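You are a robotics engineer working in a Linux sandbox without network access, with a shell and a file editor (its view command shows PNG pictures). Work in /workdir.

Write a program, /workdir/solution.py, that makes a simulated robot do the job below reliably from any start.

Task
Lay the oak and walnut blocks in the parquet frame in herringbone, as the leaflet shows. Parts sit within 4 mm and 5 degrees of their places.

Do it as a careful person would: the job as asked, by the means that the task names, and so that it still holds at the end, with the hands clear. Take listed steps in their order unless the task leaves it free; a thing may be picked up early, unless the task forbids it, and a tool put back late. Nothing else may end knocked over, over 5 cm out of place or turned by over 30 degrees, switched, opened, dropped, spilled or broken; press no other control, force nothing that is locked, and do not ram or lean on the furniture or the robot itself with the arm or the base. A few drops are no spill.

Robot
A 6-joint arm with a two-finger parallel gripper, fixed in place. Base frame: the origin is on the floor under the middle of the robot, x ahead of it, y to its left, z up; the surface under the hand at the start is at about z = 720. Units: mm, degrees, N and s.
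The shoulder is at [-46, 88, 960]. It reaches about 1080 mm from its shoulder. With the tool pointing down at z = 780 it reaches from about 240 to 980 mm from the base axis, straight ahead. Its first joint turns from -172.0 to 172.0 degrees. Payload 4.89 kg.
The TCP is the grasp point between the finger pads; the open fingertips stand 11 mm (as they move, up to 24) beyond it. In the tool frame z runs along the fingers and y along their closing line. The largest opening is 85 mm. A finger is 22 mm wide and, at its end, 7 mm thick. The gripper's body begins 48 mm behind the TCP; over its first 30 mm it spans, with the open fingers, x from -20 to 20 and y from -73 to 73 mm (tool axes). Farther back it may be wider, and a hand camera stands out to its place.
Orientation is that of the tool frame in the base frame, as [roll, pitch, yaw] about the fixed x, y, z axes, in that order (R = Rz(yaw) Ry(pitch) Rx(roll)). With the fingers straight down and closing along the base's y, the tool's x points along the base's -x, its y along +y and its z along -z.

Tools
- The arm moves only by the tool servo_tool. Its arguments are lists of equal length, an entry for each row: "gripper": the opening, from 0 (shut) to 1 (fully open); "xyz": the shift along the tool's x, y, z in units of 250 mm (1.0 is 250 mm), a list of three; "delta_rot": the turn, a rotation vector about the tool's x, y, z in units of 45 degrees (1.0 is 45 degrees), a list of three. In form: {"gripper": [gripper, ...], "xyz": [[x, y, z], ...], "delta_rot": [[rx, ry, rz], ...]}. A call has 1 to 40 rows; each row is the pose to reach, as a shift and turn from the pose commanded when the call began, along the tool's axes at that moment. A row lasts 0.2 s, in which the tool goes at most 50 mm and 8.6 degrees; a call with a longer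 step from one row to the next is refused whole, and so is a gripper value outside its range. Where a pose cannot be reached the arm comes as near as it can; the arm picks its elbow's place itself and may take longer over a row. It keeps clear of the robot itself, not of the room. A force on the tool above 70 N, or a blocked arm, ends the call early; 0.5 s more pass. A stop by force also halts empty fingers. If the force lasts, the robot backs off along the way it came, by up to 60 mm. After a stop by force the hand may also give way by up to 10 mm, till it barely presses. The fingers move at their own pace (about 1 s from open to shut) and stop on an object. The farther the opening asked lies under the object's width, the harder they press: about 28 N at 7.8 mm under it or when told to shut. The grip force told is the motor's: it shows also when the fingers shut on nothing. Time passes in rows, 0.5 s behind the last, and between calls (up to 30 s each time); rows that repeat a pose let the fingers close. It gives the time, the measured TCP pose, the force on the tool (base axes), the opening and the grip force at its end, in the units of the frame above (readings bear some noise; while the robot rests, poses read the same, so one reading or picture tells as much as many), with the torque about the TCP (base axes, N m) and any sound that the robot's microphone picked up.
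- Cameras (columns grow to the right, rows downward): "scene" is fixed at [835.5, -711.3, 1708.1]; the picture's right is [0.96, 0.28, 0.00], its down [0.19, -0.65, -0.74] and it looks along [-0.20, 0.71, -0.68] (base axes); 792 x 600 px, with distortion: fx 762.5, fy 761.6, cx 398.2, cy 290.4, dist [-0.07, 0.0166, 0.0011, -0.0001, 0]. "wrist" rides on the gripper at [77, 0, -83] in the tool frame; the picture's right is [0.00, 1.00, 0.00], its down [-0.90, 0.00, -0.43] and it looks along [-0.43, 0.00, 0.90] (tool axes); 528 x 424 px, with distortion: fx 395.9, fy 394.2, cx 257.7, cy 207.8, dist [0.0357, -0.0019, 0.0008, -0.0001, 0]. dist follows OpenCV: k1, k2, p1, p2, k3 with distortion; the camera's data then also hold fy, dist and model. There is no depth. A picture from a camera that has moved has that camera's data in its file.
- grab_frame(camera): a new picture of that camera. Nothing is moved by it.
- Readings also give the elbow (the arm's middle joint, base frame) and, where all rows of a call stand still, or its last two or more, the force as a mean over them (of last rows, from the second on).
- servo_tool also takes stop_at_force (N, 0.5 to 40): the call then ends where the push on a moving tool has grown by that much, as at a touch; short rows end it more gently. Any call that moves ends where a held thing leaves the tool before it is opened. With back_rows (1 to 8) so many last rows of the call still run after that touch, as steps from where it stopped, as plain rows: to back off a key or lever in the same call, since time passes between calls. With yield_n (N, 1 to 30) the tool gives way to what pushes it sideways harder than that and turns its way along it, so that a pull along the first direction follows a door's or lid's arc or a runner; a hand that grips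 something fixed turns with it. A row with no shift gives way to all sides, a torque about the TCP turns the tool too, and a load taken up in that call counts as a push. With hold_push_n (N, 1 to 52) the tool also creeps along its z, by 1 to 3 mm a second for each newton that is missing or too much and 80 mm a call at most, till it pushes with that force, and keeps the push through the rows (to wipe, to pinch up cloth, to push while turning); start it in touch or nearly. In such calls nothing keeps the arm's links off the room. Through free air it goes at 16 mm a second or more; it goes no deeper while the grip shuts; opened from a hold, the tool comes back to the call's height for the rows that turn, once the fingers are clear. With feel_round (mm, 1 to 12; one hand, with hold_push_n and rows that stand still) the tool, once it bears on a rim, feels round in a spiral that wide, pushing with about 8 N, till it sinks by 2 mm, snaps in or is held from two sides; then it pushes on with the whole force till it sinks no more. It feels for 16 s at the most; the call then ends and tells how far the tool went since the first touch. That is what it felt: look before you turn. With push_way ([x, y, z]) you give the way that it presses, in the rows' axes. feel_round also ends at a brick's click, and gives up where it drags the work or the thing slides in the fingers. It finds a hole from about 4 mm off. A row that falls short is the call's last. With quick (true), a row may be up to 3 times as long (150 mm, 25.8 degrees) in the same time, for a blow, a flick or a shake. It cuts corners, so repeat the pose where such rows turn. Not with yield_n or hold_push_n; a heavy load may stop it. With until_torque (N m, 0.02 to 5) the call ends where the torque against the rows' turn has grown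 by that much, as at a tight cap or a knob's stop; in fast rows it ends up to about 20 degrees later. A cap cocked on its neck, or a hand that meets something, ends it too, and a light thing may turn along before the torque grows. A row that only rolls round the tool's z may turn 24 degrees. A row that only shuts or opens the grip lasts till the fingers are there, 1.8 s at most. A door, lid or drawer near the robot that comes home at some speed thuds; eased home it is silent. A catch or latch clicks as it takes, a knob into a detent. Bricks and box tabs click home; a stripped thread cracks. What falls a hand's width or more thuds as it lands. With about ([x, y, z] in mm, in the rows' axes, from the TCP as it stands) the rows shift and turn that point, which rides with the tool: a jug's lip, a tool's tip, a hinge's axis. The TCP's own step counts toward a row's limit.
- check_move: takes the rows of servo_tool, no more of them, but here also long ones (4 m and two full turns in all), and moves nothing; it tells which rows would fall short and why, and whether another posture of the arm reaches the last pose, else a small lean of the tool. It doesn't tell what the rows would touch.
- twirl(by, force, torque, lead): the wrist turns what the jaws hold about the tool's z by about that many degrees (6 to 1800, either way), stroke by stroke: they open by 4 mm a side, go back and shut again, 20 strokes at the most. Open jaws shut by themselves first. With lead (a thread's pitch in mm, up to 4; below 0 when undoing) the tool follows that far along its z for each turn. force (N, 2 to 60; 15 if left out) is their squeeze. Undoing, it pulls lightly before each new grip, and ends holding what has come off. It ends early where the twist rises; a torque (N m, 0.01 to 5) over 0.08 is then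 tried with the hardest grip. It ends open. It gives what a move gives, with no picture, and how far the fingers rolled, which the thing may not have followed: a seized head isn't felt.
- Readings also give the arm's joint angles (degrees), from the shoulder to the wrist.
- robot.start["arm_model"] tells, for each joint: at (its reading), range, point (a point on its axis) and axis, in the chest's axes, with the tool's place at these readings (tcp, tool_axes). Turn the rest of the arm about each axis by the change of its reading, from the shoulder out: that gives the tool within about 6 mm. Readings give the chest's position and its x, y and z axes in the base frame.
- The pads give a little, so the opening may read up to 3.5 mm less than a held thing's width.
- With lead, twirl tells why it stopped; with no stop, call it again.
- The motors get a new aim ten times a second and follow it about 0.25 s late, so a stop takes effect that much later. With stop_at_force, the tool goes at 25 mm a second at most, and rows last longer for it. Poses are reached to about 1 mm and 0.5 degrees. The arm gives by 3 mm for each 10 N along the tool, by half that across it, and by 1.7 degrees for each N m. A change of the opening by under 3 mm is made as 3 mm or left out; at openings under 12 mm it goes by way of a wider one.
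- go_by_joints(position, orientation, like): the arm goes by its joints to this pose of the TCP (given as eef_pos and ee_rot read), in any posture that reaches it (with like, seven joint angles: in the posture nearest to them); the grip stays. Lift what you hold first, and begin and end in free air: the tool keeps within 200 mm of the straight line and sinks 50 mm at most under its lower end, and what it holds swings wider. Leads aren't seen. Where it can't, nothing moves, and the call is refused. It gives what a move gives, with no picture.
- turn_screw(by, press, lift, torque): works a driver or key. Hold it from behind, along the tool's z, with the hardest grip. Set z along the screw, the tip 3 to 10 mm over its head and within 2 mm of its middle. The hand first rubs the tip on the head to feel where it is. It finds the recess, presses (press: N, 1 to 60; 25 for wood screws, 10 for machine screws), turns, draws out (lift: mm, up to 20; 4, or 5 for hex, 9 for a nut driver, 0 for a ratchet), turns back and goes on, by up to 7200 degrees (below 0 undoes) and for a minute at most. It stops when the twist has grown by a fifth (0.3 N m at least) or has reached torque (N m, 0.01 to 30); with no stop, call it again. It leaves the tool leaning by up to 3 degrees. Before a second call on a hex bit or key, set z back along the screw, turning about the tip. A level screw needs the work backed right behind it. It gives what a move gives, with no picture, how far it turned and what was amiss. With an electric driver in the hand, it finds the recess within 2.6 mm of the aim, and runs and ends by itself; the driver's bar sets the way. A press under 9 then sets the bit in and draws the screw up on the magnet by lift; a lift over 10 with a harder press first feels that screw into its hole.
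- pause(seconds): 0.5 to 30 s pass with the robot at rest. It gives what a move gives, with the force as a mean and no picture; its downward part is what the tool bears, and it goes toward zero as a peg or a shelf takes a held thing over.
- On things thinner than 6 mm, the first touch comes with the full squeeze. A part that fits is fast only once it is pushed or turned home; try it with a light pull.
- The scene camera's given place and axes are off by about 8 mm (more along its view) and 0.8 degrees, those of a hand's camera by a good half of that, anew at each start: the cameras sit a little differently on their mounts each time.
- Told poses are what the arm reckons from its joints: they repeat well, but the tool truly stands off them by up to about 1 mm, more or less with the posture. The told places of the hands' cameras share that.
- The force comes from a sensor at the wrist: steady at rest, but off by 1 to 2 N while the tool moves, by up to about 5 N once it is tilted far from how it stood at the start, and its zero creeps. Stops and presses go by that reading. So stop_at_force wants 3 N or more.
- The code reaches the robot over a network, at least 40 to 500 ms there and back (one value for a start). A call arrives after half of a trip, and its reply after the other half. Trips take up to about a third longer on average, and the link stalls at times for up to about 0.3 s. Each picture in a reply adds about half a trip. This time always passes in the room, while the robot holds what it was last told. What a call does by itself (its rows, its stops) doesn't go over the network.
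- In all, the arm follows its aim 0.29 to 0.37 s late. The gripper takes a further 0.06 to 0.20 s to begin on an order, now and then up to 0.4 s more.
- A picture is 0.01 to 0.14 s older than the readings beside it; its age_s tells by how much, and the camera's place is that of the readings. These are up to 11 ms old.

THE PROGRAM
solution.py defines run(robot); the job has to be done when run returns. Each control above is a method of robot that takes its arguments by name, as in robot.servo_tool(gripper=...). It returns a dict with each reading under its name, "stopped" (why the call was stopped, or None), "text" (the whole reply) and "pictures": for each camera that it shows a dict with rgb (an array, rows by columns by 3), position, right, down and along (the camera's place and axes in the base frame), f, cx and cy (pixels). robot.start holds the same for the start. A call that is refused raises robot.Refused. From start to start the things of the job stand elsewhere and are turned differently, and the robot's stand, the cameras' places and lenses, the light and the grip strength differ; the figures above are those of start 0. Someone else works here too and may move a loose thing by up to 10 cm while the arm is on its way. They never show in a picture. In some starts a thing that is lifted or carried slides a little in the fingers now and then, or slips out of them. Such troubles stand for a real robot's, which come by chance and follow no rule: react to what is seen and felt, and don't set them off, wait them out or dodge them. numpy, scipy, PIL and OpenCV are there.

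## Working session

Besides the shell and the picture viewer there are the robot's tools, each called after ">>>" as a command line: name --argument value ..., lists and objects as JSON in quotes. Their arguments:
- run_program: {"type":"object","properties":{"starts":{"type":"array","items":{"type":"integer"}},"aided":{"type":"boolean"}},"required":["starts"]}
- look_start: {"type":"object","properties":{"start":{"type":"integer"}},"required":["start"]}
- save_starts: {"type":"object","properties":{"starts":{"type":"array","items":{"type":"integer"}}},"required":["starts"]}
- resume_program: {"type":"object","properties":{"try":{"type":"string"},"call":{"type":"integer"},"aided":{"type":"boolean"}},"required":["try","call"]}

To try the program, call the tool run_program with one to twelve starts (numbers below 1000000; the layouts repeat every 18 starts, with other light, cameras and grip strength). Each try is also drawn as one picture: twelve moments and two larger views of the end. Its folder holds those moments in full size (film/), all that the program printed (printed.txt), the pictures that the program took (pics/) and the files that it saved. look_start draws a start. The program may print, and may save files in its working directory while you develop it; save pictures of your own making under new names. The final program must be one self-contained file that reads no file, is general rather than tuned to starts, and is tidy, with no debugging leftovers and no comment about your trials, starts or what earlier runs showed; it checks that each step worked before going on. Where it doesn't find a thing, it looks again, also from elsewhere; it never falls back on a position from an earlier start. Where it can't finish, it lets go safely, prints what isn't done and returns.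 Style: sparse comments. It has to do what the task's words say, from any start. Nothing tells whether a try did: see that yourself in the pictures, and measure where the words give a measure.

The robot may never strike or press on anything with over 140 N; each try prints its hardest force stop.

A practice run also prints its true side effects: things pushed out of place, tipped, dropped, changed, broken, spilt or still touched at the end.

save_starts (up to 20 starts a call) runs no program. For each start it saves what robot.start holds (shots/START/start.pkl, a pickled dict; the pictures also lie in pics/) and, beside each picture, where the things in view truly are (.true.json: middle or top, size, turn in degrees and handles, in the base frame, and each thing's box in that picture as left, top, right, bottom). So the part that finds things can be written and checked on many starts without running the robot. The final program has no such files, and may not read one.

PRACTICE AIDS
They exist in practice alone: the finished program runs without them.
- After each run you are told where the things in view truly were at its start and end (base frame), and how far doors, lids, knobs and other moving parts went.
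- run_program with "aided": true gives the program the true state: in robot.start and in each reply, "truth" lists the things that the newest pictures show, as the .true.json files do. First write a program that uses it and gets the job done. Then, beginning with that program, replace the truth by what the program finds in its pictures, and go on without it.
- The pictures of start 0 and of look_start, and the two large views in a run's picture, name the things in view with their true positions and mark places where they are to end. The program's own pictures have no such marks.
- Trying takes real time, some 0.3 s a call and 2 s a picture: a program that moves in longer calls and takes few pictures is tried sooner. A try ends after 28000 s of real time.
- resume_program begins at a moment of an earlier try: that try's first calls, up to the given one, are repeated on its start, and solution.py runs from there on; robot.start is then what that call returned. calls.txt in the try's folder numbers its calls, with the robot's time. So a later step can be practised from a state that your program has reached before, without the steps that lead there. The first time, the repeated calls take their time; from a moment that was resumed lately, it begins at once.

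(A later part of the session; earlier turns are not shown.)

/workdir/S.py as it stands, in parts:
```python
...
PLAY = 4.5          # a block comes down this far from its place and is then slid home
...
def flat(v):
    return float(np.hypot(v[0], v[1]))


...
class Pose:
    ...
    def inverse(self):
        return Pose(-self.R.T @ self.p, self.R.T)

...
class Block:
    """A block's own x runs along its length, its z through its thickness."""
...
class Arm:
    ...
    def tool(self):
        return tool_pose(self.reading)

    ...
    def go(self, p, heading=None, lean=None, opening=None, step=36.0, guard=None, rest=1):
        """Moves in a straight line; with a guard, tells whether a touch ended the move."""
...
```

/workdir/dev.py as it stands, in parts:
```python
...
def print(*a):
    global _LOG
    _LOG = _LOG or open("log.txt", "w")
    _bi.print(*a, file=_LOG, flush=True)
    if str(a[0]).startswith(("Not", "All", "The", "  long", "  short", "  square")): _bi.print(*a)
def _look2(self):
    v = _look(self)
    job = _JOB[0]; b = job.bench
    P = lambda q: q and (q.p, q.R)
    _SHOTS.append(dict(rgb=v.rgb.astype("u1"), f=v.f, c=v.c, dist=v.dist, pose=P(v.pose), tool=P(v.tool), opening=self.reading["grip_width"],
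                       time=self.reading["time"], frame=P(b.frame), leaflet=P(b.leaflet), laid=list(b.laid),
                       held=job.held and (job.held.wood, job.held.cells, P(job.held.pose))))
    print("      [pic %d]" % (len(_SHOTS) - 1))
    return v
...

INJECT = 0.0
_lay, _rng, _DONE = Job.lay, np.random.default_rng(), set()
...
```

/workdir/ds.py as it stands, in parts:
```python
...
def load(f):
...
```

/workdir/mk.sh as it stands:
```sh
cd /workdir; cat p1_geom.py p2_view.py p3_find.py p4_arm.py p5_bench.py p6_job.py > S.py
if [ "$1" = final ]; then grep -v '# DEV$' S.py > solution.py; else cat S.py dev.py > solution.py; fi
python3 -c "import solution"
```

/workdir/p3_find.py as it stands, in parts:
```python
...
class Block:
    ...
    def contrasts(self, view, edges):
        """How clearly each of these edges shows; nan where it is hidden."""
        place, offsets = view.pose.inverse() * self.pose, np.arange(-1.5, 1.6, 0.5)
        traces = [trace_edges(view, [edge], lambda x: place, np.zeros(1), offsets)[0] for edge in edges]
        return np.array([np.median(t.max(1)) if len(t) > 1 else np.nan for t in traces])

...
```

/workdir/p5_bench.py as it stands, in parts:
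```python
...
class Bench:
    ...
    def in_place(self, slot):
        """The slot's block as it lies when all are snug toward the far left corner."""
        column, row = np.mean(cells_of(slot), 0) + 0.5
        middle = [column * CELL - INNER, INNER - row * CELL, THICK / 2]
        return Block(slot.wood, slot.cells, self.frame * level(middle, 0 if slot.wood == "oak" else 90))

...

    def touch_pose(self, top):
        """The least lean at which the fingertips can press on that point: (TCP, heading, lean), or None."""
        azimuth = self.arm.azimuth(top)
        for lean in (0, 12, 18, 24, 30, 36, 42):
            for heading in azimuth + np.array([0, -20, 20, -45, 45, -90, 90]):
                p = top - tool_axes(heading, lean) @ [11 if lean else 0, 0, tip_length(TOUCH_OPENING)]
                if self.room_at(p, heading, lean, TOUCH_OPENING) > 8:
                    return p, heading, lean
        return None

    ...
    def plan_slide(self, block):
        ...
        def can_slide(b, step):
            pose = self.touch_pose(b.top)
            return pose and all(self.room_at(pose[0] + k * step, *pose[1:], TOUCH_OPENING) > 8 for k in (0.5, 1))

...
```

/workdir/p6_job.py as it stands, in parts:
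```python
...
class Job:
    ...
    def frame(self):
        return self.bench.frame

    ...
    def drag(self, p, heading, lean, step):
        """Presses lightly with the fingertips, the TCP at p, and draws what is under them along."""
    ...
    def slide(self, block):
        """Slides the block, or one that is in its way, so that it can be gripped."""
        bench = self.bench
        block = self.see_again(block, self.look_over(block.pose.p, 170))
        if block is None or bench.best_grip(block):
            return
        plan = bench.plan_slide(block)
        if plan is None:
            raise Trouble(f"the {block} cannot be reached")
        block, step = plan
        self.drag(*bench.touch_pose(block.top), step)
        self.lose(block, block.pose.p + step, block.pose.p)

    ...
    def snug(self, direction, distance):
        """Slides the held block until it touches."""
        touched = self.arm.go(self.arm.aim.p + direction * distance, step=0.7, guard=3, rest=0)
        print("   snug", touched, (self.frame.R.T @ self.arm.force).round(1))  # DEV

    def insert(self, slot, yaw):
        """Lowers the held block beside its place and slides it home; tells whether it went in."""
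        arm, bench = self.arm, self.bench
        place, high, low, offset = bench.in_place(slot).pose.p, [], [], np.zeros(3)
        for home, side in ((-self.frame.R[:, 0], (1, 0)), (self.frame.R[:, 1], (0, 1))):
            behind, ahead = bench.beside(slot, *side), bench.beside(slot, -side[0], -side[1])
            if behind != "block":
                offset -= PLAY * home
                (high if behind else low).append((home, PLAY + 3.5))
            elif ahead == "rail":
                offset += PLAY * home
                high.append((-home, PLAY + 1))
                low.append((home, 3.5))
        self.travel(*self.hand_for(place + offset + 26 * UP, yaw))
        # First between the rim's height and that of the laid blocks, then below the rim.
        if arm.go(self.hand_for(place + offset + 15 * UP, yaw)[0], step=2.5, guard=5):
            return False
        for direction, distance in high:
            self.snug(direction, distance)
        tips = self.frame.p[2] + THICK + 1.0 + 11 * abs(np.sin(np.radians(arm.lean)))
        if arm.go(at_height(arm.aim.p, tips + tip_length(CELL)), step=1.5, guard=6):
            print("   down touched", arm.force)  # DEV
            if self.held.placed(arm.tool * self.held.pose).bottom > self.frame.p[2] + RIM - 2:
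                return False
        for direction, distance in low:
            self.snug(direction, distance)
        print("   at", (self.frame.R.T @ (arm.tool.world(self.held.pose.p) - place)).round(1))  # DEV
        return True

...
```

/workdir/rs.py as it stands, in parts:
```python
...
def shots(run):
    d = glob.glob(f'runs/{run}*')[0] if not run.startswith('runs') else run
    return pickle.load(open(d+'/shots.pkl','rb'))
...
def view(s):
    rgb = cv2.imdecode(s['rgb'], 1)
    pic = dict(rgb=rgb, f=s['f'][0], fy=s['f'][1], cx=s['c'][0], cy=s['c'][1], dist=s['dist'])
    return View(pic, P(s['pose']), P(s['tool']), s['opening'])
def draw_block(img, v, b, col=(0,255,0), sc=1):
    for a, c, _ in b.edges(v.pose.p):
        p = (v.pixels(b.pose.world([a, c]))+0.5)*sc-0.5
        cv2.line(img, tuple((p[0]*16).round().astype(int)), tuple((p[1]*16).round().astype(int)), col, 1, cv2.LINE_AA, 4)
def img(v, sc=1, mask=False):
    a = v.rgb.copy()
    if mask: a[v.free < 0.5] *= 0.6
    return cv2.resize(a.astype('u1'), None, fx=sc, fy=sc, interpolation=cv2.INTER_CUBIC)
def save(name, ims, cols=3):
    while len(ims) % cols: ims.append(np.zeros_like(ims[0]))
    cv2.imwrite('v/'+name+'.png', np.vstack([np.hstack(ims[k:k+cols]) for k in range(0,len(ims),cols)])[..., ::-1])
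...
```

```bash
cd /workdir; grep -h '^frame\|^survey\|!\|SLID\|drag\|pressed\|drawn\|stray\|put down\|touched' runs/009_start[67]/log.txt | cut -c1-200; grep -h 'held\|hover\|   at\|laid\|again' runs/009_start6/log.txt | head -40| cut -c1-100
```

```text
frame [599.6 316.6 739.7] -45.03 [ 77.4  -1.3 -75.4] 0.93
survey 16 [133. 242. -20.] 0.24 []
  held SLID [-0.4 -0.   0.4] [-0.  -2.7  0.5] 0.77 0.97
frame [529.5 459.3 740.3] -44.84 [ 76.   -2.2 -77.7] 0.97
survey 16 [ 74. 249. -20.] 0.23 []
  held SLID [ 0.3 -0.  -0.3] [-0.  -3.3  0.1] 0.7 0.97
  held SLID [ 0.5  0.  -0.3] [ 0.  -3.3 -0.1] 0.7 0.95
  held SLID [ 0.  -0.  -0.5] [-0.  -3.5  0.2] 0.72 0.97
  drag True [-0.2  0.4  0.2] [-37. -65.   0.] 24 [ 1.3 -0.3  2.4]
   pressed [-0.2  0.4  0.1] [ 0.9 -1.   5.5]
   drawn [-36.8 -65.5   0.1] [1.8 2.1 5.5] None
  drag True [-0.3  0.4 -0. ] [-63.  -1.   0.] 18 [2.  0.7 2.4]
   pressed [-0.3  0.4 -0. ] [1.5 0.2 5.2]
   drawn [-63.3  -0.8  -1.9] [ 2.  -0.1  1.8] None
  drag True [-0.2 -0.2  0. ] [-39.  -1.   0.] 12 [ 1.3 -0.2  1.9]
   pressed [-0.1 -0.2  0. ] [ 0.8 -0.5  4.6]
   drawn [-37.9  -1.3   0.4] [ 3.4 -0.9  6.8] None
  drag True [-0.4  0.7  0. ] [-11.  10.   0.] 12 [1.1 0.  2. ]
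   pressed [0.5 0.8 0. ] [ 0.  -0.3  4.6]
   drawn [-9.  10.8  0.1] [ 2.7 -1.5  5.2] None
  held SLID [ 0.5  0.  -0.4] [-0.  -3.6  0.1] 0.82 0.97
  again short oak block [-0.4 -0.8  0. ] 0.98 oak
  held  [-0.2  0.1  0.3] [-0.  -0.4  0. ] 0.98 0.98
  hover [-0.   0.2] 0.04 1.0
   at [-0.   0.2  8.1]
  laid [ 1.2 -0.4] 0.99 0.99
  again square oak block [ 0.1 -0.5  0. ] 0.98 oak
  held  [ 0.2 -0.1  0.3] [-0.  -0.1  0.1] 0.97 0.97
  hover [0.  0.6] -0.06 1.0
   at [ 0.5 -0.1  7.6]
  laid [ 0.9 -0.1] 0.99 0.99
  again long walnut block [-0.5 -0.4  0. ] 0.98 walnut
  held  [0.2 0.1 0.2] [-0.  -0.1 -0.1] 0.94 0.95
  hover [ 0.1 -0.5] -0.05 0.93
   at [-0.4  1.   7.3]
  laid [ 0.1 -0.1] 0.99 0.99
  again long walnut block [-0.  -0.6  0. ] 0.98 walnut
  held  [ 0.1  0.1 -0. ] [-0.  -0.1 -0.1] 0.94 0.94
  hover [0.4 0.6] 0.28 0.88
   at [-0. -0.  8.]
  laid [-0.7 -0.7] 0.98 0.98
  again long walnut block [ 0.9  0.7 -0. ] 0.98 walnut
  held  [0.4 0.  0.1] [ 0.  -0.2 -0.1] 0.98 0.97
  hover [0.1 0. ] -0.01 1.0
   at [0.2 0.8 7.5]
  laid [ 0.1 -0.8] 0.82 0.81
  again short walnut block [ 0.3 -0.3 -0. ] 0.98 walnut
  held  [ 0.4  0.1 -0.1] [ 0.  -0.1  0.2] 0.93 0.93
  hover [-0.6 -0.1] -0.08 0.9
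   at [ 0.2 -0.1  6.9]
  laid [ 0.  -0.7] 0.98 0.98
  again square walnut block [0.9 0.7 0. ] 0.98 walnut
  held  [ 0.2 -0.2  0.3] [ 0.  -0.3 -0.3] 0.93 0.97
  hover [-0.4  0. ] -0.07 0.87
   at [-1.   0.1  8.2]
  laid [-0.5  0.4] 0.99 0.99
  again square oak block [-0.4 -0.5  0. ] 0.98 oak
  held SLID [-0.4 -0.   0.4] [-0.  -2.7  0.5] 0.77 0.97
  hover [1.2 0.1] 0.05 0.67
   at [-2.  -0.2  9. ]
  laid [-0.3 -2.3] 0.84 0.85
```

```bash
cd /workdir && for s in 6 7; do grep -h 'hover\|  frame\|snug' runs/009_start$s/log.txt | python3 -c "
import sys,re,numpy as np
t=np.zeros(2); o=''
for l in sys.stdin:
    n=[float(x) for x in re.findall(r'-?\d+\.?\d*(?:e-?\d+)?',l)]
    if 'snug' in l: o+=' %s%s'%(l.split()[1][0],n[:2]); continue
    t+=n[:2]
    if 'frame' in l: print(t.round(1),o); o=''
"; done
```

```text
[-0.4  0. ]  T[1.2, -0.4] T[0.7, -0.3]
[-0.7  0.6]  T[0.6, -0.3] T[0.3, -0.1]
[-0.9  0.8]  T[0.4, -0.1] T[0.4, -0.1]
[-1.5  1.8]  T[0.8, -0.0] T[0.1, -0.6]
[-1.7  2.7]  F[0.1, 0.1] T[0.4, -0.1] T[-0.3, -0.4]
[-1.8  2.7]  T[0.8, -0.1] T[0.0, -0.6]
[-2.8  2.9]  T[1.1, -0.5] T[0.3, 0.3]
[-2.4  3.1]  T[1.2, -0.2] T[0.5, 0.1]
[-2.5  3.3]  T[1.3, 0.1] T[0.8, -1.0]
[-2.4  3.1]  T[1.3, 0.7] T[0.1, -1.3]
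[-2.2  3.1]  T[1.9, -0.5] T[0.3, -1.8]
[-2.5  3.1]  T[1.3, -0.1] T[-0.1, -0.6]
[-2.2  3.4]  T[-0.3, 0.6] T[0.1, -0.4]
[-2.2  3.1]  T[0.1, -0.7] T[0.7, -0.6]
[-2.5  3.4]  T[0.0, -1.1] T[0.4, -0.1]
[-2.5  3.5]  T[1.3, -0.3] T[0.3, 0.0]
[-0.4  0.5]  T[0.6, 0.3] T[0.4, 0.1]
[-0.8  0.8]  T[0.4, -0.1] T[-0.0, -0.4]
[-1.2  1.2]  T[0.4, -0.2] T[-0.3, -1.1]
[-1.9  1.7]  T[0.1, -0.1] T[0.1, 0.1]
[-2.   1.7]  F[-0.7, -0.3] T[1.2, 0.1] T[1.4, -0.9]
[-2.2  2.6]  T[0.3, -0.1] T[0.1, 0.2]
[-2.8  2.8]  T[0.7, -0.1] T[0.9, -0.2]
[-2.2  2.8]  T[1.2, -0.1] T[0.8, -0.9]
[-2.3  2.5]  T[1.0, 0.3] T[1.0, -1.0]
[-2.4  2.7]  T[1.7, 0.4] T[1.0, -1.0]
[-2.7  2.6]  T[1.8, -0.0] T[1.6, -0.7]
[-2.5  2.8]  T[1.3, -0.3] T[1.1, -0.9]
[-2.6  2.5]  T[0.3, -1.0] T[1.6, -0.0]
[-2.5  2.6]  T[0.1, -1.3] T[0.3, -1.4]
[-2.4  2.4]  T[0.8, -0.9] T[0.3, -1.1]
[-2.1  2.5]  T[0.9, 0.2] T[1.0, -1.6]
```

```bash
cd /workdir && python3 - <<'EOF'
s=open('p6_job.py').read()
s=s.replace('''        """Slides the held block until it touches."""
        touched = self.arm.go(self.arm.aim.p + direction * distance, step=0.7, guard=3, rest=0)
        print("   snug", touched, (self.frame.R.T @ self.arm.force).round(1))  # DEV
''','''        """Slides the held block until it touches, at last so slowly that the frame stays put."""
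        arm, start = self.arm, self.arm.aim.p
        for reach, step in ((distance - 1.3, 0.8), (distance + 3.5, 0.15)):
            if reach > 0 and arm.go(start + direction * reach, step=step, guard=3, rest=0):
                break
        print("   snug", bool(arm.reading["stopped"]), step, round((arm.tool.p - start) @ direction - distance, 1), (self.frame.R.T @ arm.force).round(1))  # DEV
''')
s=s.replace('''                (high if behind else low).append((home, PLAY + 3.5))
            elif ahead == "rail":
                offset += PLAY * home
                high.append((-home, PLAY + 1))
                low.append((home, 3.5))
''','''                (high if behind else low).append((home, PLAY))
            elif ahead == "rail":
                offset += PLAY * home
                across += -(PLAY + 1) * home
                low.append((home, 1.0))
''')
s=s.replace("place, high, low, offset = bench.in_place(slot).pose.p, [], [], np.zeros(3)","place, high, low = bench.in_place(slot).pose.p, [], []\n        offset, across = np.zeros(3), np.zeros(3)")
s=s.replace('''        for direction, distance in high:
''','''        if across.any():
            arm.go(arm.aim.p + across, step=0.8, guard=3)
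        for direction, distance in high:
''')
s=s.replace("self.drag(*bench.touch_pose(block.top), step)","self.drag(*bench.touch_pose(block, step), step)")
open('p6_job.py','w').write(s)
s=open('p5_bench.py').read()
s=s.replace('''    def touch_pose(self, top):
        """The least lean at which the fingertips can press on that point: (TCP, heading, lean), or None."""
''','''    def touch_pose(self, block, step):
        """Where to press on the block to slide it, with the least lean: (TCP, heading, lean), or None."""
        top = block.top - 7 * step / flat(step)
''')
s=s.replace("pose = self.touch_pose(b.top)","pose = self.touch_pose(b, step)")
open('p5_bench.py','w').write(s)
s=open('p3_find.py').read()
s=s.replace('''        place, offsets = view.pose.inverse() * self.pose, np.arange(-1.5, 1.6, 0.5)
''','''        place = view.pose.inverse() * self.pose
        reach = round(max(3, 1.7 * view.f[0] / np.linalg.norm(place.p)))
        offsets = np.arange(-reach, reach + 1) / 2
''')
open('p3_find.py','w').write(s)
s=open('dev.py').read()
s=s.replace("laid=list(b.laid)","laid=[tuple(x) for x in b.laid]").replace("INJECT = 0.0","INJECT = 1.0")
open('dev.py','w').write(s)
EOF
bash mk.sh
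```

```text
(no output)
```

>>> run_program --starts '[9,10,11]' --aided true

```text
start 9: the program ran to its end; ended at 1521 s after 716 calls; force stops 0; side effects: none; picture: runs/010_start9/film.png
truly, at the start (base frame, mm): short oak block middle [161.0, 568.0, 730.0], turned -173.0 degrees; square oak block middle [319.0, 747.0, 730.0], turned 163.0 degrees; long walnut block middle [658.0, 113.0, 730.0], turned -39.0 degrees; long walnut block middle [568.0, 106.0, 730.0], turned 145.0 degrees; long walnut block middle [729.0, 177.0, 730.0], turned -136.0 degrees; short walnut block middle [779.0, 273.0, 730.0], turned -18.0 degrees; square walnut block middle [864.0, 51.0, 730.0], turned -173.0 degrees; square oak block middle [265.0, 494.0, 730.0], turned -130.0 degrees; short oak block middle [348.0, 628.0, 730.0], turned 56.0 degrees; long oak block middle [353.0, 322.0, 730.0], turned -41.0 degrees; long oak block middle [371.0, 446.0, 730.0], turned 158.0 degrees; long oak block middle [470.0, 536.0, 730.0], turned -71.0 degrees; long oak block middle [486.0, 687.0, 730.0], turned -103.0 degrees; square walnut block middle [913.0, 252.0, 730.0], turned -123.0 degrees; short walnut block middle [873.0, 147.0, 730.0], turned -57.0 degrees; long walnut block middle [668.0, 12.0, 730.0], turned -36.0 degrees
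truly, at the end (base frame, mm): short oak block middle [650.0, 343.0, 750.0], turned -45.0 degrees; square oak block middle [539.0, 454.0, 750.0], turned 135.0 degrees; long walnut block middle [490.0, 404.0, 750.0], turned 45.0 degrees; long walnut block middle [588.0, 404.0, 750.0], turned -135.0 degrees; long walnut block middle [539.0, 404.0, 750.0], turned -135.0 degrees; short walnut block middle [625.0, 392.0, 750.0], turned 45.0 degrees; square walnut block middle [515.0, 281.0, 750.0], turned -135.0 degrees; square oak block middle [688.0, 355.0, 750.0], turned 135.0 degrees; short oak block middle [576.0, 466.0, 750.0], turned -45.0 degrees; long oak block middle [564.0, 330.0, 750.0], turned -45.0 degrees; long oak block middle [514.0, 330.0, 750.0], turned 135.0 degrees; long oak block middle [613.0, 330.0, 750.0], turned 135.0 degrees; long oak block middle [465.0, 330.0, 750.0], turned 135.0 degrees; square walnut block middle [662.0, 380.0, 750.0], turned -135.0 degrees; short walnut block middle [552.0, 269.0, 750.0], turned 45.0 degrees; long walnut block middle [589.0, 255.0, 750.0], turned 45.0 degrees
All 16 blocks are laid.

start 10: the program ran to its end; ended at 1964 s after 947 calls; force stops 0; side effects: none; picture: runs/010_start10/film.png
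truly, at the start (base frame, mm): short oak block middle [204.0, 643.0, 730.0], turned -54.0 degrees; square oak block middle [532.0, 613.0, 730.0], turned -38.0 degrees; long walnut block middle [970.0, 294.0, 730.0], turned 139.0 degrees; long walnut block middle [720.0, 288.0, 730.0], turned -44.0 degrees; long walnut block middle [748.0, 184.0, 730.0], turned 57.0 degrees; short walnut block middle [896.0, 206.0, 730.0], turned 89.0 degrees; square walnut block middle [864.0, 362.0, 730.0], turned -166.0 degrees; square oak block middle [367.0, 603.0, 730.0], turned -24.0 degrees; short oak block middle [285.0, 683.0, 730.0], turned -35.0 degrees; long oak block middle [402.0, 535.0, 730.0], turned -154.0 degrees; long oak block middle [422.0, 688.0, 730.0], turned 118.0 degrees; long oak block middle [500.0, 804.0, 730.0], turned 12.0 degrees; long oak block middle [578.0, 718.0, 730.0], turned 144.0 degrees; square walnut block middle [789.0, 391.0, 730.0], turned -89.0 degrees; short walnut block middle [785.0, 87.0, 730.0], turned 170.0 degrees; long walnut block middle [731.0, 557.0, 730.0], turned 132.0 degrees
truly, at the end (base frame, mm): short oak block middle [687.0, 448.0, 750.0], turned 135.0 degrees; square oak block middle [575.0, 559.0, 750.0], turned -45.0 degrees; long walnut block middle [624.0, 362.0, 750.0], turned -135.0 degrees; long walnut block middle [624.0, 510.0, 750.0], turned 45.0 degrees; long walnut block middle [526.0, 510.0, 750.0], turned 45.0 degrees; short walnut block middle [661.0, 498.0, 750.0], turned 45.0 degrees; square walnut block middle [550.0, 386.0, 750.0], turned -135.0 degrees; square oak block middle [723.0, 461.0, 750.0], turned -45.0 degrees; short oak block middle [612.0, 572.0, 750.0], turned 135.0 degrees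; long oak block middle [649.0, 436.0, 750.0], turned 135.0 degrees; long oak block middle [550.0, 436.0, 750.0], turned -45.0 degrees; long oak block middle [501.0, 436.0, 750.0], turned -45.0 degrees; long oak block middle [599.0, 436.0, 750.0], turned -45.0 degrees; square walnut block middle [698.0, 486.0, 750.0], turned -135.0 degrees; short walnut block middle [587.0, 374.0, 750.0], turned -135.0 degrees; long walnut block middle [575.0, 510.0, 750.0], turned -135.0 degrees
All 16 blocks are laid.

start 11: the program ran to its end; ended at 389 s after 207 calls; force stops 0; side effects: none; picture: runs/010_start11/film.png
truly, at the start (base frame, mm): short oak block middle [301.0, 528.0, 730.0], turned 53.0 degrees; square oak block middle [363.0, 422.0, 730.0], turned 125.0 degrees; long walnut block middle [700.0, 139.0, 730.0], turned -46.0 degrees; long walnut block middle [995.0, 325.0, 730.0], turned -59.0 degrees; long walnut block middle [871.0, 283.0, 730.0], turned 150.0 degrees; short walnut block middle [802.0, 74.0, 730.0], turned -50.0 degrees; square walnut block middle [735.0, 16.0, 730.0], turned 13.0 degrees; square oak block middle [597.0, 558.0, 730.0], turned 43.0 degrees; short oak block middle [399.0, 579.0, 730.0], turned 146.0 degrees; long oak block middle [456.0, 480.0, 730.0], turned -59.0 degrees; long oak block middle [256.0, 601.0, 730.0], turned -125.0 degrees; long oak block middle [448.0, 684.0, 730.0], turned -159.0 degrees; long oak block middle [537.0, 654.0, 730.0], turned 53.0 degrees; square walnut block middle [851.0, 146.0, 730.0], turned -141.0 degrees; short walnut block middle [960.0, 170.0, 730.0], turned 98.0 degrees; long walnut block middle [777.0, 200.0, 730.0], turned 129.0 degrees
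truly, at the end (base frame, mm): short oak block middle [301.0, 528.0, 730.0], turned 53.0 degrees; square oak block middle [363.0, 422.0, 730.0], turned 125.0 degrees; long walnut block middle [660.0, 403.0, 750.0], turned 45.0 degrees; long walnut block middle [995.0, 325.0, 730.0], turned -59.0 degrees; long walnut block middle [681.0, 340.0, 757.0], turned -138.0 degrees; short walnut block middle [802.0, 74.0, 730.0], turned -50.0 degrees; square walnut block middle [735.0, 16.0, 730.0], turned 13.0 degrees; square oak block middle [609.0, 451.0, 750.0], turned 135.0 degrees; short oak block middle [647.0, 465.0, 750.0], turned 135.0 degrees; long oak block middle [456.0, 480.0, 730.0], turned -59.0 degrees; long oak block middle [256.0, 601.0, 730.0], turned -125.0 degrees; long oak block middle [448.0, 684.0, 730.0], turned -159.0 degrees; long oak block middle [537.0, 654.0, 730.0], turned 53.0 degrees; square walnut block middle [851.0, 146.0, 730.0], turned -141.0 degrees; short walnut block middle [960.0, 170.0, 730.0], turned 98.0 degrees; long walnut block middle [610.0, 403.0, 750.0], turned -135.0 degrees
Not done, as the long walnut block cannot be reached. Still to lay:
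  long walnut block at column 1, row 3
  short walnut block at column 4, row 1
  square walnut block at column 5, row 1
  square oak block at column 6, row 1
  short oak block at column 5, row 2
  long oak block at column 4, row 3
  long oak block at column 3, row 4
  long oak block at column 2, row 5
  long oak block at column 1, row 6
  square walnut block at column 4, row 6
  short walnut block at column 5, row 5
  long walnut block at column 6, row 4
```

```bash
cd /workdir; for s in 9 10 11; do echo == $s; grep -h '^frame\|^survey\|trouble\|wrong\|SLID\|drag\|drawn\|stray\|truth\|put down\|touched' runs/010_start$s/log.txt | cut -c1-110 | head -70; done
```

```text
== 9
frame [564.3 353.  740.5] -44.95 [ 79.3  -0.6 -83.1] 0.95
survey 16 [ 52. 173. -20.] 0.24 []
  stray short oak block [485.4 509.5 750.5] 2 -8 1.0 1.25
  truth [([485.0, 509.0, 750.0], -8.0, 0)]
  stray long walnut block [590.2 343.9 750.1] 1 43 0.99 1.24
  truth [([590.0, 343.0, 750.0], -137.0, 0)]
  stray long walnut block [576.7 217.5 763.7] 0 -1 0.99 1.24
  truth [([576.0, 217.0, 763.0], 179.0, 0)]
  stray long walnut block [524.7 331.3 750.2] 0 0 0.99 1.25
  truth [([525.0, 331.0, 750.0], 0.0, 0)]
  stray short walnut block [667.6 351.4 757.8] 10 16 0.98 1.19
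  truth [([668.0, 351.0, 757.0], 16.0, 11)]
  put down [713. 207. 740.] -10
  stray square walnut block [709.2 356.3 763.5] 2 -43 0.99 1.21
  truth [([709.0, 355.0, 763.0], -134.0, 0)]
  drag True [-0.6 -0.1 -0.3] [-0. 15.  0.] 0 [ 0.6 -0.1  0.4]
   drawn [ 0.4 14.7 -0.2] [ 0.6 -2.4  5.8] None
  stray square oak block [623.9 390.1 771.1] 1 33 0.99 1.15
  truth []
  stray short oak block [540.  395.1 770.8] 2 2 1.0 1.25
  truth [([540.0, 395.0, 770.0], 2.0, 0)]
  held SLID [ 1.1  0.2 -1.2] [-0.   0.1  0.1] 0.82 0.98
  stray long oak block [440.8 327.  763.8] 1 -41 0.99 1.14
  truth [([441.0, 327.0, 763.0], -41.0, 0), ([613.0, 329.0, 750.0], 135.0, 180)]
  stray long oak block [415.  421.4 750.6] 23 -27 0.99 1.2
  truth [([415.0, 420.0, 750.0], 152.0, 23)]
  put down [415. 502. 740.] -20
  stray long oak block [467.5 359.4 771.5] 10 -40 0.99 1.2
  truth [([466.0, 358.0, 770.0], 140.0, 0)]
  drag True [-0.1  0.4 -1.4] [-0. 27.  0.] 0 [0.9 0.2 0.4]
   drawn [ 0.2 27.3 -1.5] [ 1.  -1.9  4. ] None
  stray long oak block [467.1 385.1 770.7] 2 -40 1.0 1.2
  truth [([467.0, 384.0, 770.0], 139.0, 0)]
  stray square walnut block [570.5 237.  750.5] 1 49 0.99 1.2
  truth [([570.0, 236.0, 750.0], -132.0, 0)]
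  stray short walnut block [582.6 255.  758.1] 37 36 0.99 0.99
  truth [([582.0, 254.0, 758.0], 36.0, 39)]
  put down [415. 502. 740.] 20
== 10
frame [599.8 458.3 740.1] -45.26 [ 76.8  -3.6 -75.1] 0.97
survey 16 [ 84. 231. -20.] 0.24 []
  stray short oak block [478.9 614.4 741.9] 17 18 0.99 1.15
  truth [([478.0, 614.0, 741.0], -162.0, 18)]
  put down [304. 629. 740.] -14
  drag True [ 0.   0.3 -0. ] [ 3.  6. -0.] 0 [-0.3  0.3  0.7]
   drawn [ 2.6  6.2 -0.2] [-0.9 -1.7  4. ] None
  stray square oak block [582.9 643.6 738.3] 90 -151 0.99 1.12
  truth [([583.0, 644.0, 737.0], 28.0, 90)]
  put down [516. 629. 740.] 0
  stray square oak block [516.1 628.5 738.1] 89 -46 0.99 1.2
  truth [([516.0, 629.0, 737.0], -46.0, 90)]
  drag True [ 0.5 -0.  -0.8] [19. 18. -5.] 0 [-0.7  0.1  0.8]
   drawn [18.5 18.4 -8.6] [-1.1  0.   0. ] None
  held SLID [0.1 0.7 0.5] [ 0.  -3.8 -0.1] 0.7 0.97
  stray long walnut block [600.5 516.2 764.4] 14 32 0.99 1.21
  truth [([601.0, 517.0, 763.0], -148.0, 14)]
  put down [516. 629. 740.] -14
  stray long walnut block [710.8 315.2 738.6] 87 4 0.99 1.1
  truth [([711.0, 315.0, 737.0], 4.0, 90)]
  drag True [ 0.4 -0.3 -1.5] [  2. -26.  -5.] 0 [-1.   0.1  0.8]
   drawn [  1.4 -25.8  -8.1] [-0.8  0.4  0.8] None
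  stray long walnut block [611.7 385.  750.7] 1 52 0.99 1.14
  truth [([625.0, 508.0, 750.0], 45.0, 180), ([611.0, 385.0, 750.0], 52.0, 0)]
  stray short walnut block [688.1 462.9 750.2] 0 50 1.0 1.21
  truth [([688.0, 463.0, 750.0], 50.0, 0)]
  stray square oak block [587.5 516.4 770.6] 2 52 0.99 1.2
  truth [([575.0, 559.0, 750.0], -45.0, 180), ([587.0, 516.0, 770.0], -37.0, 0)]
  stray short oak block [522.2 514.4 770.9] 2 9 1.0 1.25
  truth [([522.0, 514.0, 770.0], -171.0, 0)]
  stray long oak block [466.4 554.8 738.2] 90 50 0.99 1.18
  truth [([465.0, 555.0, 737.0], -130.0, 90)]
  drag True [-0.4  0.2 -1.1] [-20.  17.  -5.] 0 [-0.8  0.3  0.8]
   drawn [-19.5  16.7  -8.9] [-0.6 -0.4  0.2] None
  stray long oak block [564.7 624.4 754.9] 28 -51 0.99 1.16
  truth [([564.0, 625.0, 753.0], 129.0, 27)]
  put down [685. 247. 740.] 20
  stray long oak block [542.8 450.8 770.6] 2 -47 0.99 1.11
  truth [([649.0, 435.0, 750.0], 135.0, 180), ([542.0, 451.0, 770.0], -46.0, 0)]
  stray long oak block [500.5 467.  771.7] 3 -46 0.99 1.2
  truth [([500.0, 468.0, 770.0], -46.0, 0)]
  held SLID [-4.2  0.4  0.8] [-0.  -0.8 -0.8] 0.85 0.98
  stray square walnut block [554.8 379.6 759.6] 63 -44 1.0 0.85
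  truth [([555.0, 380.0, 759.0], -135.0, 63)]
  stray square walnut block [554.7 379.7 760. ] 62 -45 0.99 0.96
  truth [([555.0, 380.0, 759.0], -135.0, 63)]
  stray square walnut block [554.5 379.8 759.7] 62 -45 0.99 0.93
  truth [([555.0, 380.0, 759.0], -135.0, 63)]
  stray square walnut block [554.4 379.9 760. ] 62 -45 0.99 0.9
  truth [([555.0, 380.0, 759.0], -135.0, 63)]
  stray square walnut block [554.7 379.8 760.3] 62 -44 0.99 0.94
  truth [([555.0, 380.0, 759.0], -135.0, 63)]
  stray square walnut block [554.5 379.7 759.8] 62 -45 0.99 0.9
  truth [([555.0, 380.0, 759.0], -135.0, 63)]
  stray square walnut block [554.6 379.8 759.7] 62 -45 0.99 0.92
  truth [([555.0, 380.0, 759.0], -135.0, 63)]
  stray square walnut block [554.5 379.8 760.1] 62 -45 0.99 0.9
  truth [([555.0, 380.0, 759.0], -135.0, 63)]
  stray square walnut block [554.6 379.7 760. ] 62 -45 0.99 0.91
  truth [([555.0, 380.0, 759.0], -135.0, 63)]
  stray square walnut block [554.7 379.6 759.5] 62 -45 0.99 0.95
  truth [([555.0, 380.0, 759.0], -135.0, 63)]
  put down [452. 608. 740.] 0
  held SLID [-7.8  0.2  2.5] [  0.1 -13.1  -0.5] 0.57 0.85
  put down [452. 608. 740.] -13
  drag True [ 0.5 -0.2  0.1] [-39.   0.   0.] 18 [-1.1  0.8  1.2]
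   drawn [-38.1  -0.5  -0. ] [0.9 1.1 3.3] None
== 11
frame [636.1 352.1 740.8] -45.08 [ 73.8   2.2 -74.7] 0.96
survey 16 [-10. 185. -20.] 0.23 []
  stray square oak block [499.2 510.5 739.6] 89 -46 0.99 0.94
  truth []
  drag True [ 0.2  0.  -1.7] [19. 18. -5.] 0 [0.3 0.1 1.2]
   drawn [18.1 17.9 -8.6] [ 0.1 -0.2  0.4] None
  held SLID [-0.6  0.3  0.9] [-0.  -4.3 -0. ] 0.7 0.97
  stray long walnut block [614.6 393.2 750. ] 1 35 1.0 1.19
  truth [([613.0, 393.0, 750.0], -145.0, 0)]
  stray long walnut block [680.3 340.9 759. ] 84 42 0.99 1.0
  truth [([681.0, 340.0, 757.0], -138.0, 90)]
! trouble the long walnut block cannot be reached
! trouble the long walnut block cannot be reached
! trouble the long walnut block cannot be reached
! trouble the long walnut block cannot be reached
```

```bash
cd /workdir && grep -n -A28 -m1 'stray square walnut block \[554.8' runs/010_start10/log.txt | grep -v truth | cut -c1-120; grep -n -B8 -A3 'put down \[452. 608. 740.\] 0' runs/010_start10/log.txt | cut -c1-120;  python3 - <<'EOF'
from rs import *
ims=[]
for run,k in (('010_start11',2),('010_start10',12)):
    S=shots(run); R=pickle.load(open('runs/'+run+'/strays.pkl','rb'))[k]
    b=Block(*R['kind'],Pose(*R['found']))
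    for i in (R['n']-3,R['n']-1,R['n']):
        v=view(S[i]); a=img(v); draw_block(a,v,b); ims.append(a)
S=shots('010_start10'); ims.append(img(view(S[-1])))
S=shots('010_start9'); ims.append(img(view(S[-1])))
save('a',ims,3)
EOF
```

```text
424:  stray square walnut block [554.8 379.6 759.6] 63 -44 1.0 0.85
426-      [pic 122]
427-  again square walnut block [-0.3  0.2 -0. ] 0.98 oak
428-('walnut', 3, 5, 1) 1381.4
429-      [pic 123]
430-      [pic 124]
431-      [pic 125]
432-  stray square walnut block [554.7 379.7 760. ] 62 -45 0.99 0.96
434-      [pic 126]
435-  again square walnut block [-0.1 -0.3 -0. ] 0.98 oak
436-('walnut', 3, 5, 1) 1402.9
437-      [pic 127]
438-      [pic 128]
439-      [pic 129]
440-  stray square walnut block [554.5 379.8 759.7] 62 -45 0.99 0.93
442-      [pic 130]
443-  again square walnut block [-0.1 -0.  -0. ] 0.98 oak
444-('walnut', 3, 5, 1) 1424.3
445-      [pic 131]
446-      [pic 132]
447-      [pic 133]
448-  stray square walnut block [554.4 379.9 760. ] 62 -45 0.99 0.9
450-      [pic 134]
451-  again square walnut block [ 0.1 -0.3 -0. ] 0.98 oak
452-('walnut', 3, 5, 1) 1444.5
494-      [pic 156]
495-      [pic 157]
496-  stray square walnut block [554.7 379.6 759.5] 62 -45 0.99 0.95
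497-  truth [([555.0, 380.0, 759.0], -135.0, 63)]
498-      [pic 158]
499-  again square walnut block [-0.6  0.3 -0. ] 0.98 walnut
500-  grip square walnut block [554.3 380.2 759.8] False 35.2 False 34.7 [-0.5 -0.1  0.3]
501-('walnut', 3, 5, 1) 1577.2
502:  put down [452. 608. 740.] 0
503-('walnut', 3, 5, 1) 1592.3
504-      [pic 159]
505-      [pic 160]
```

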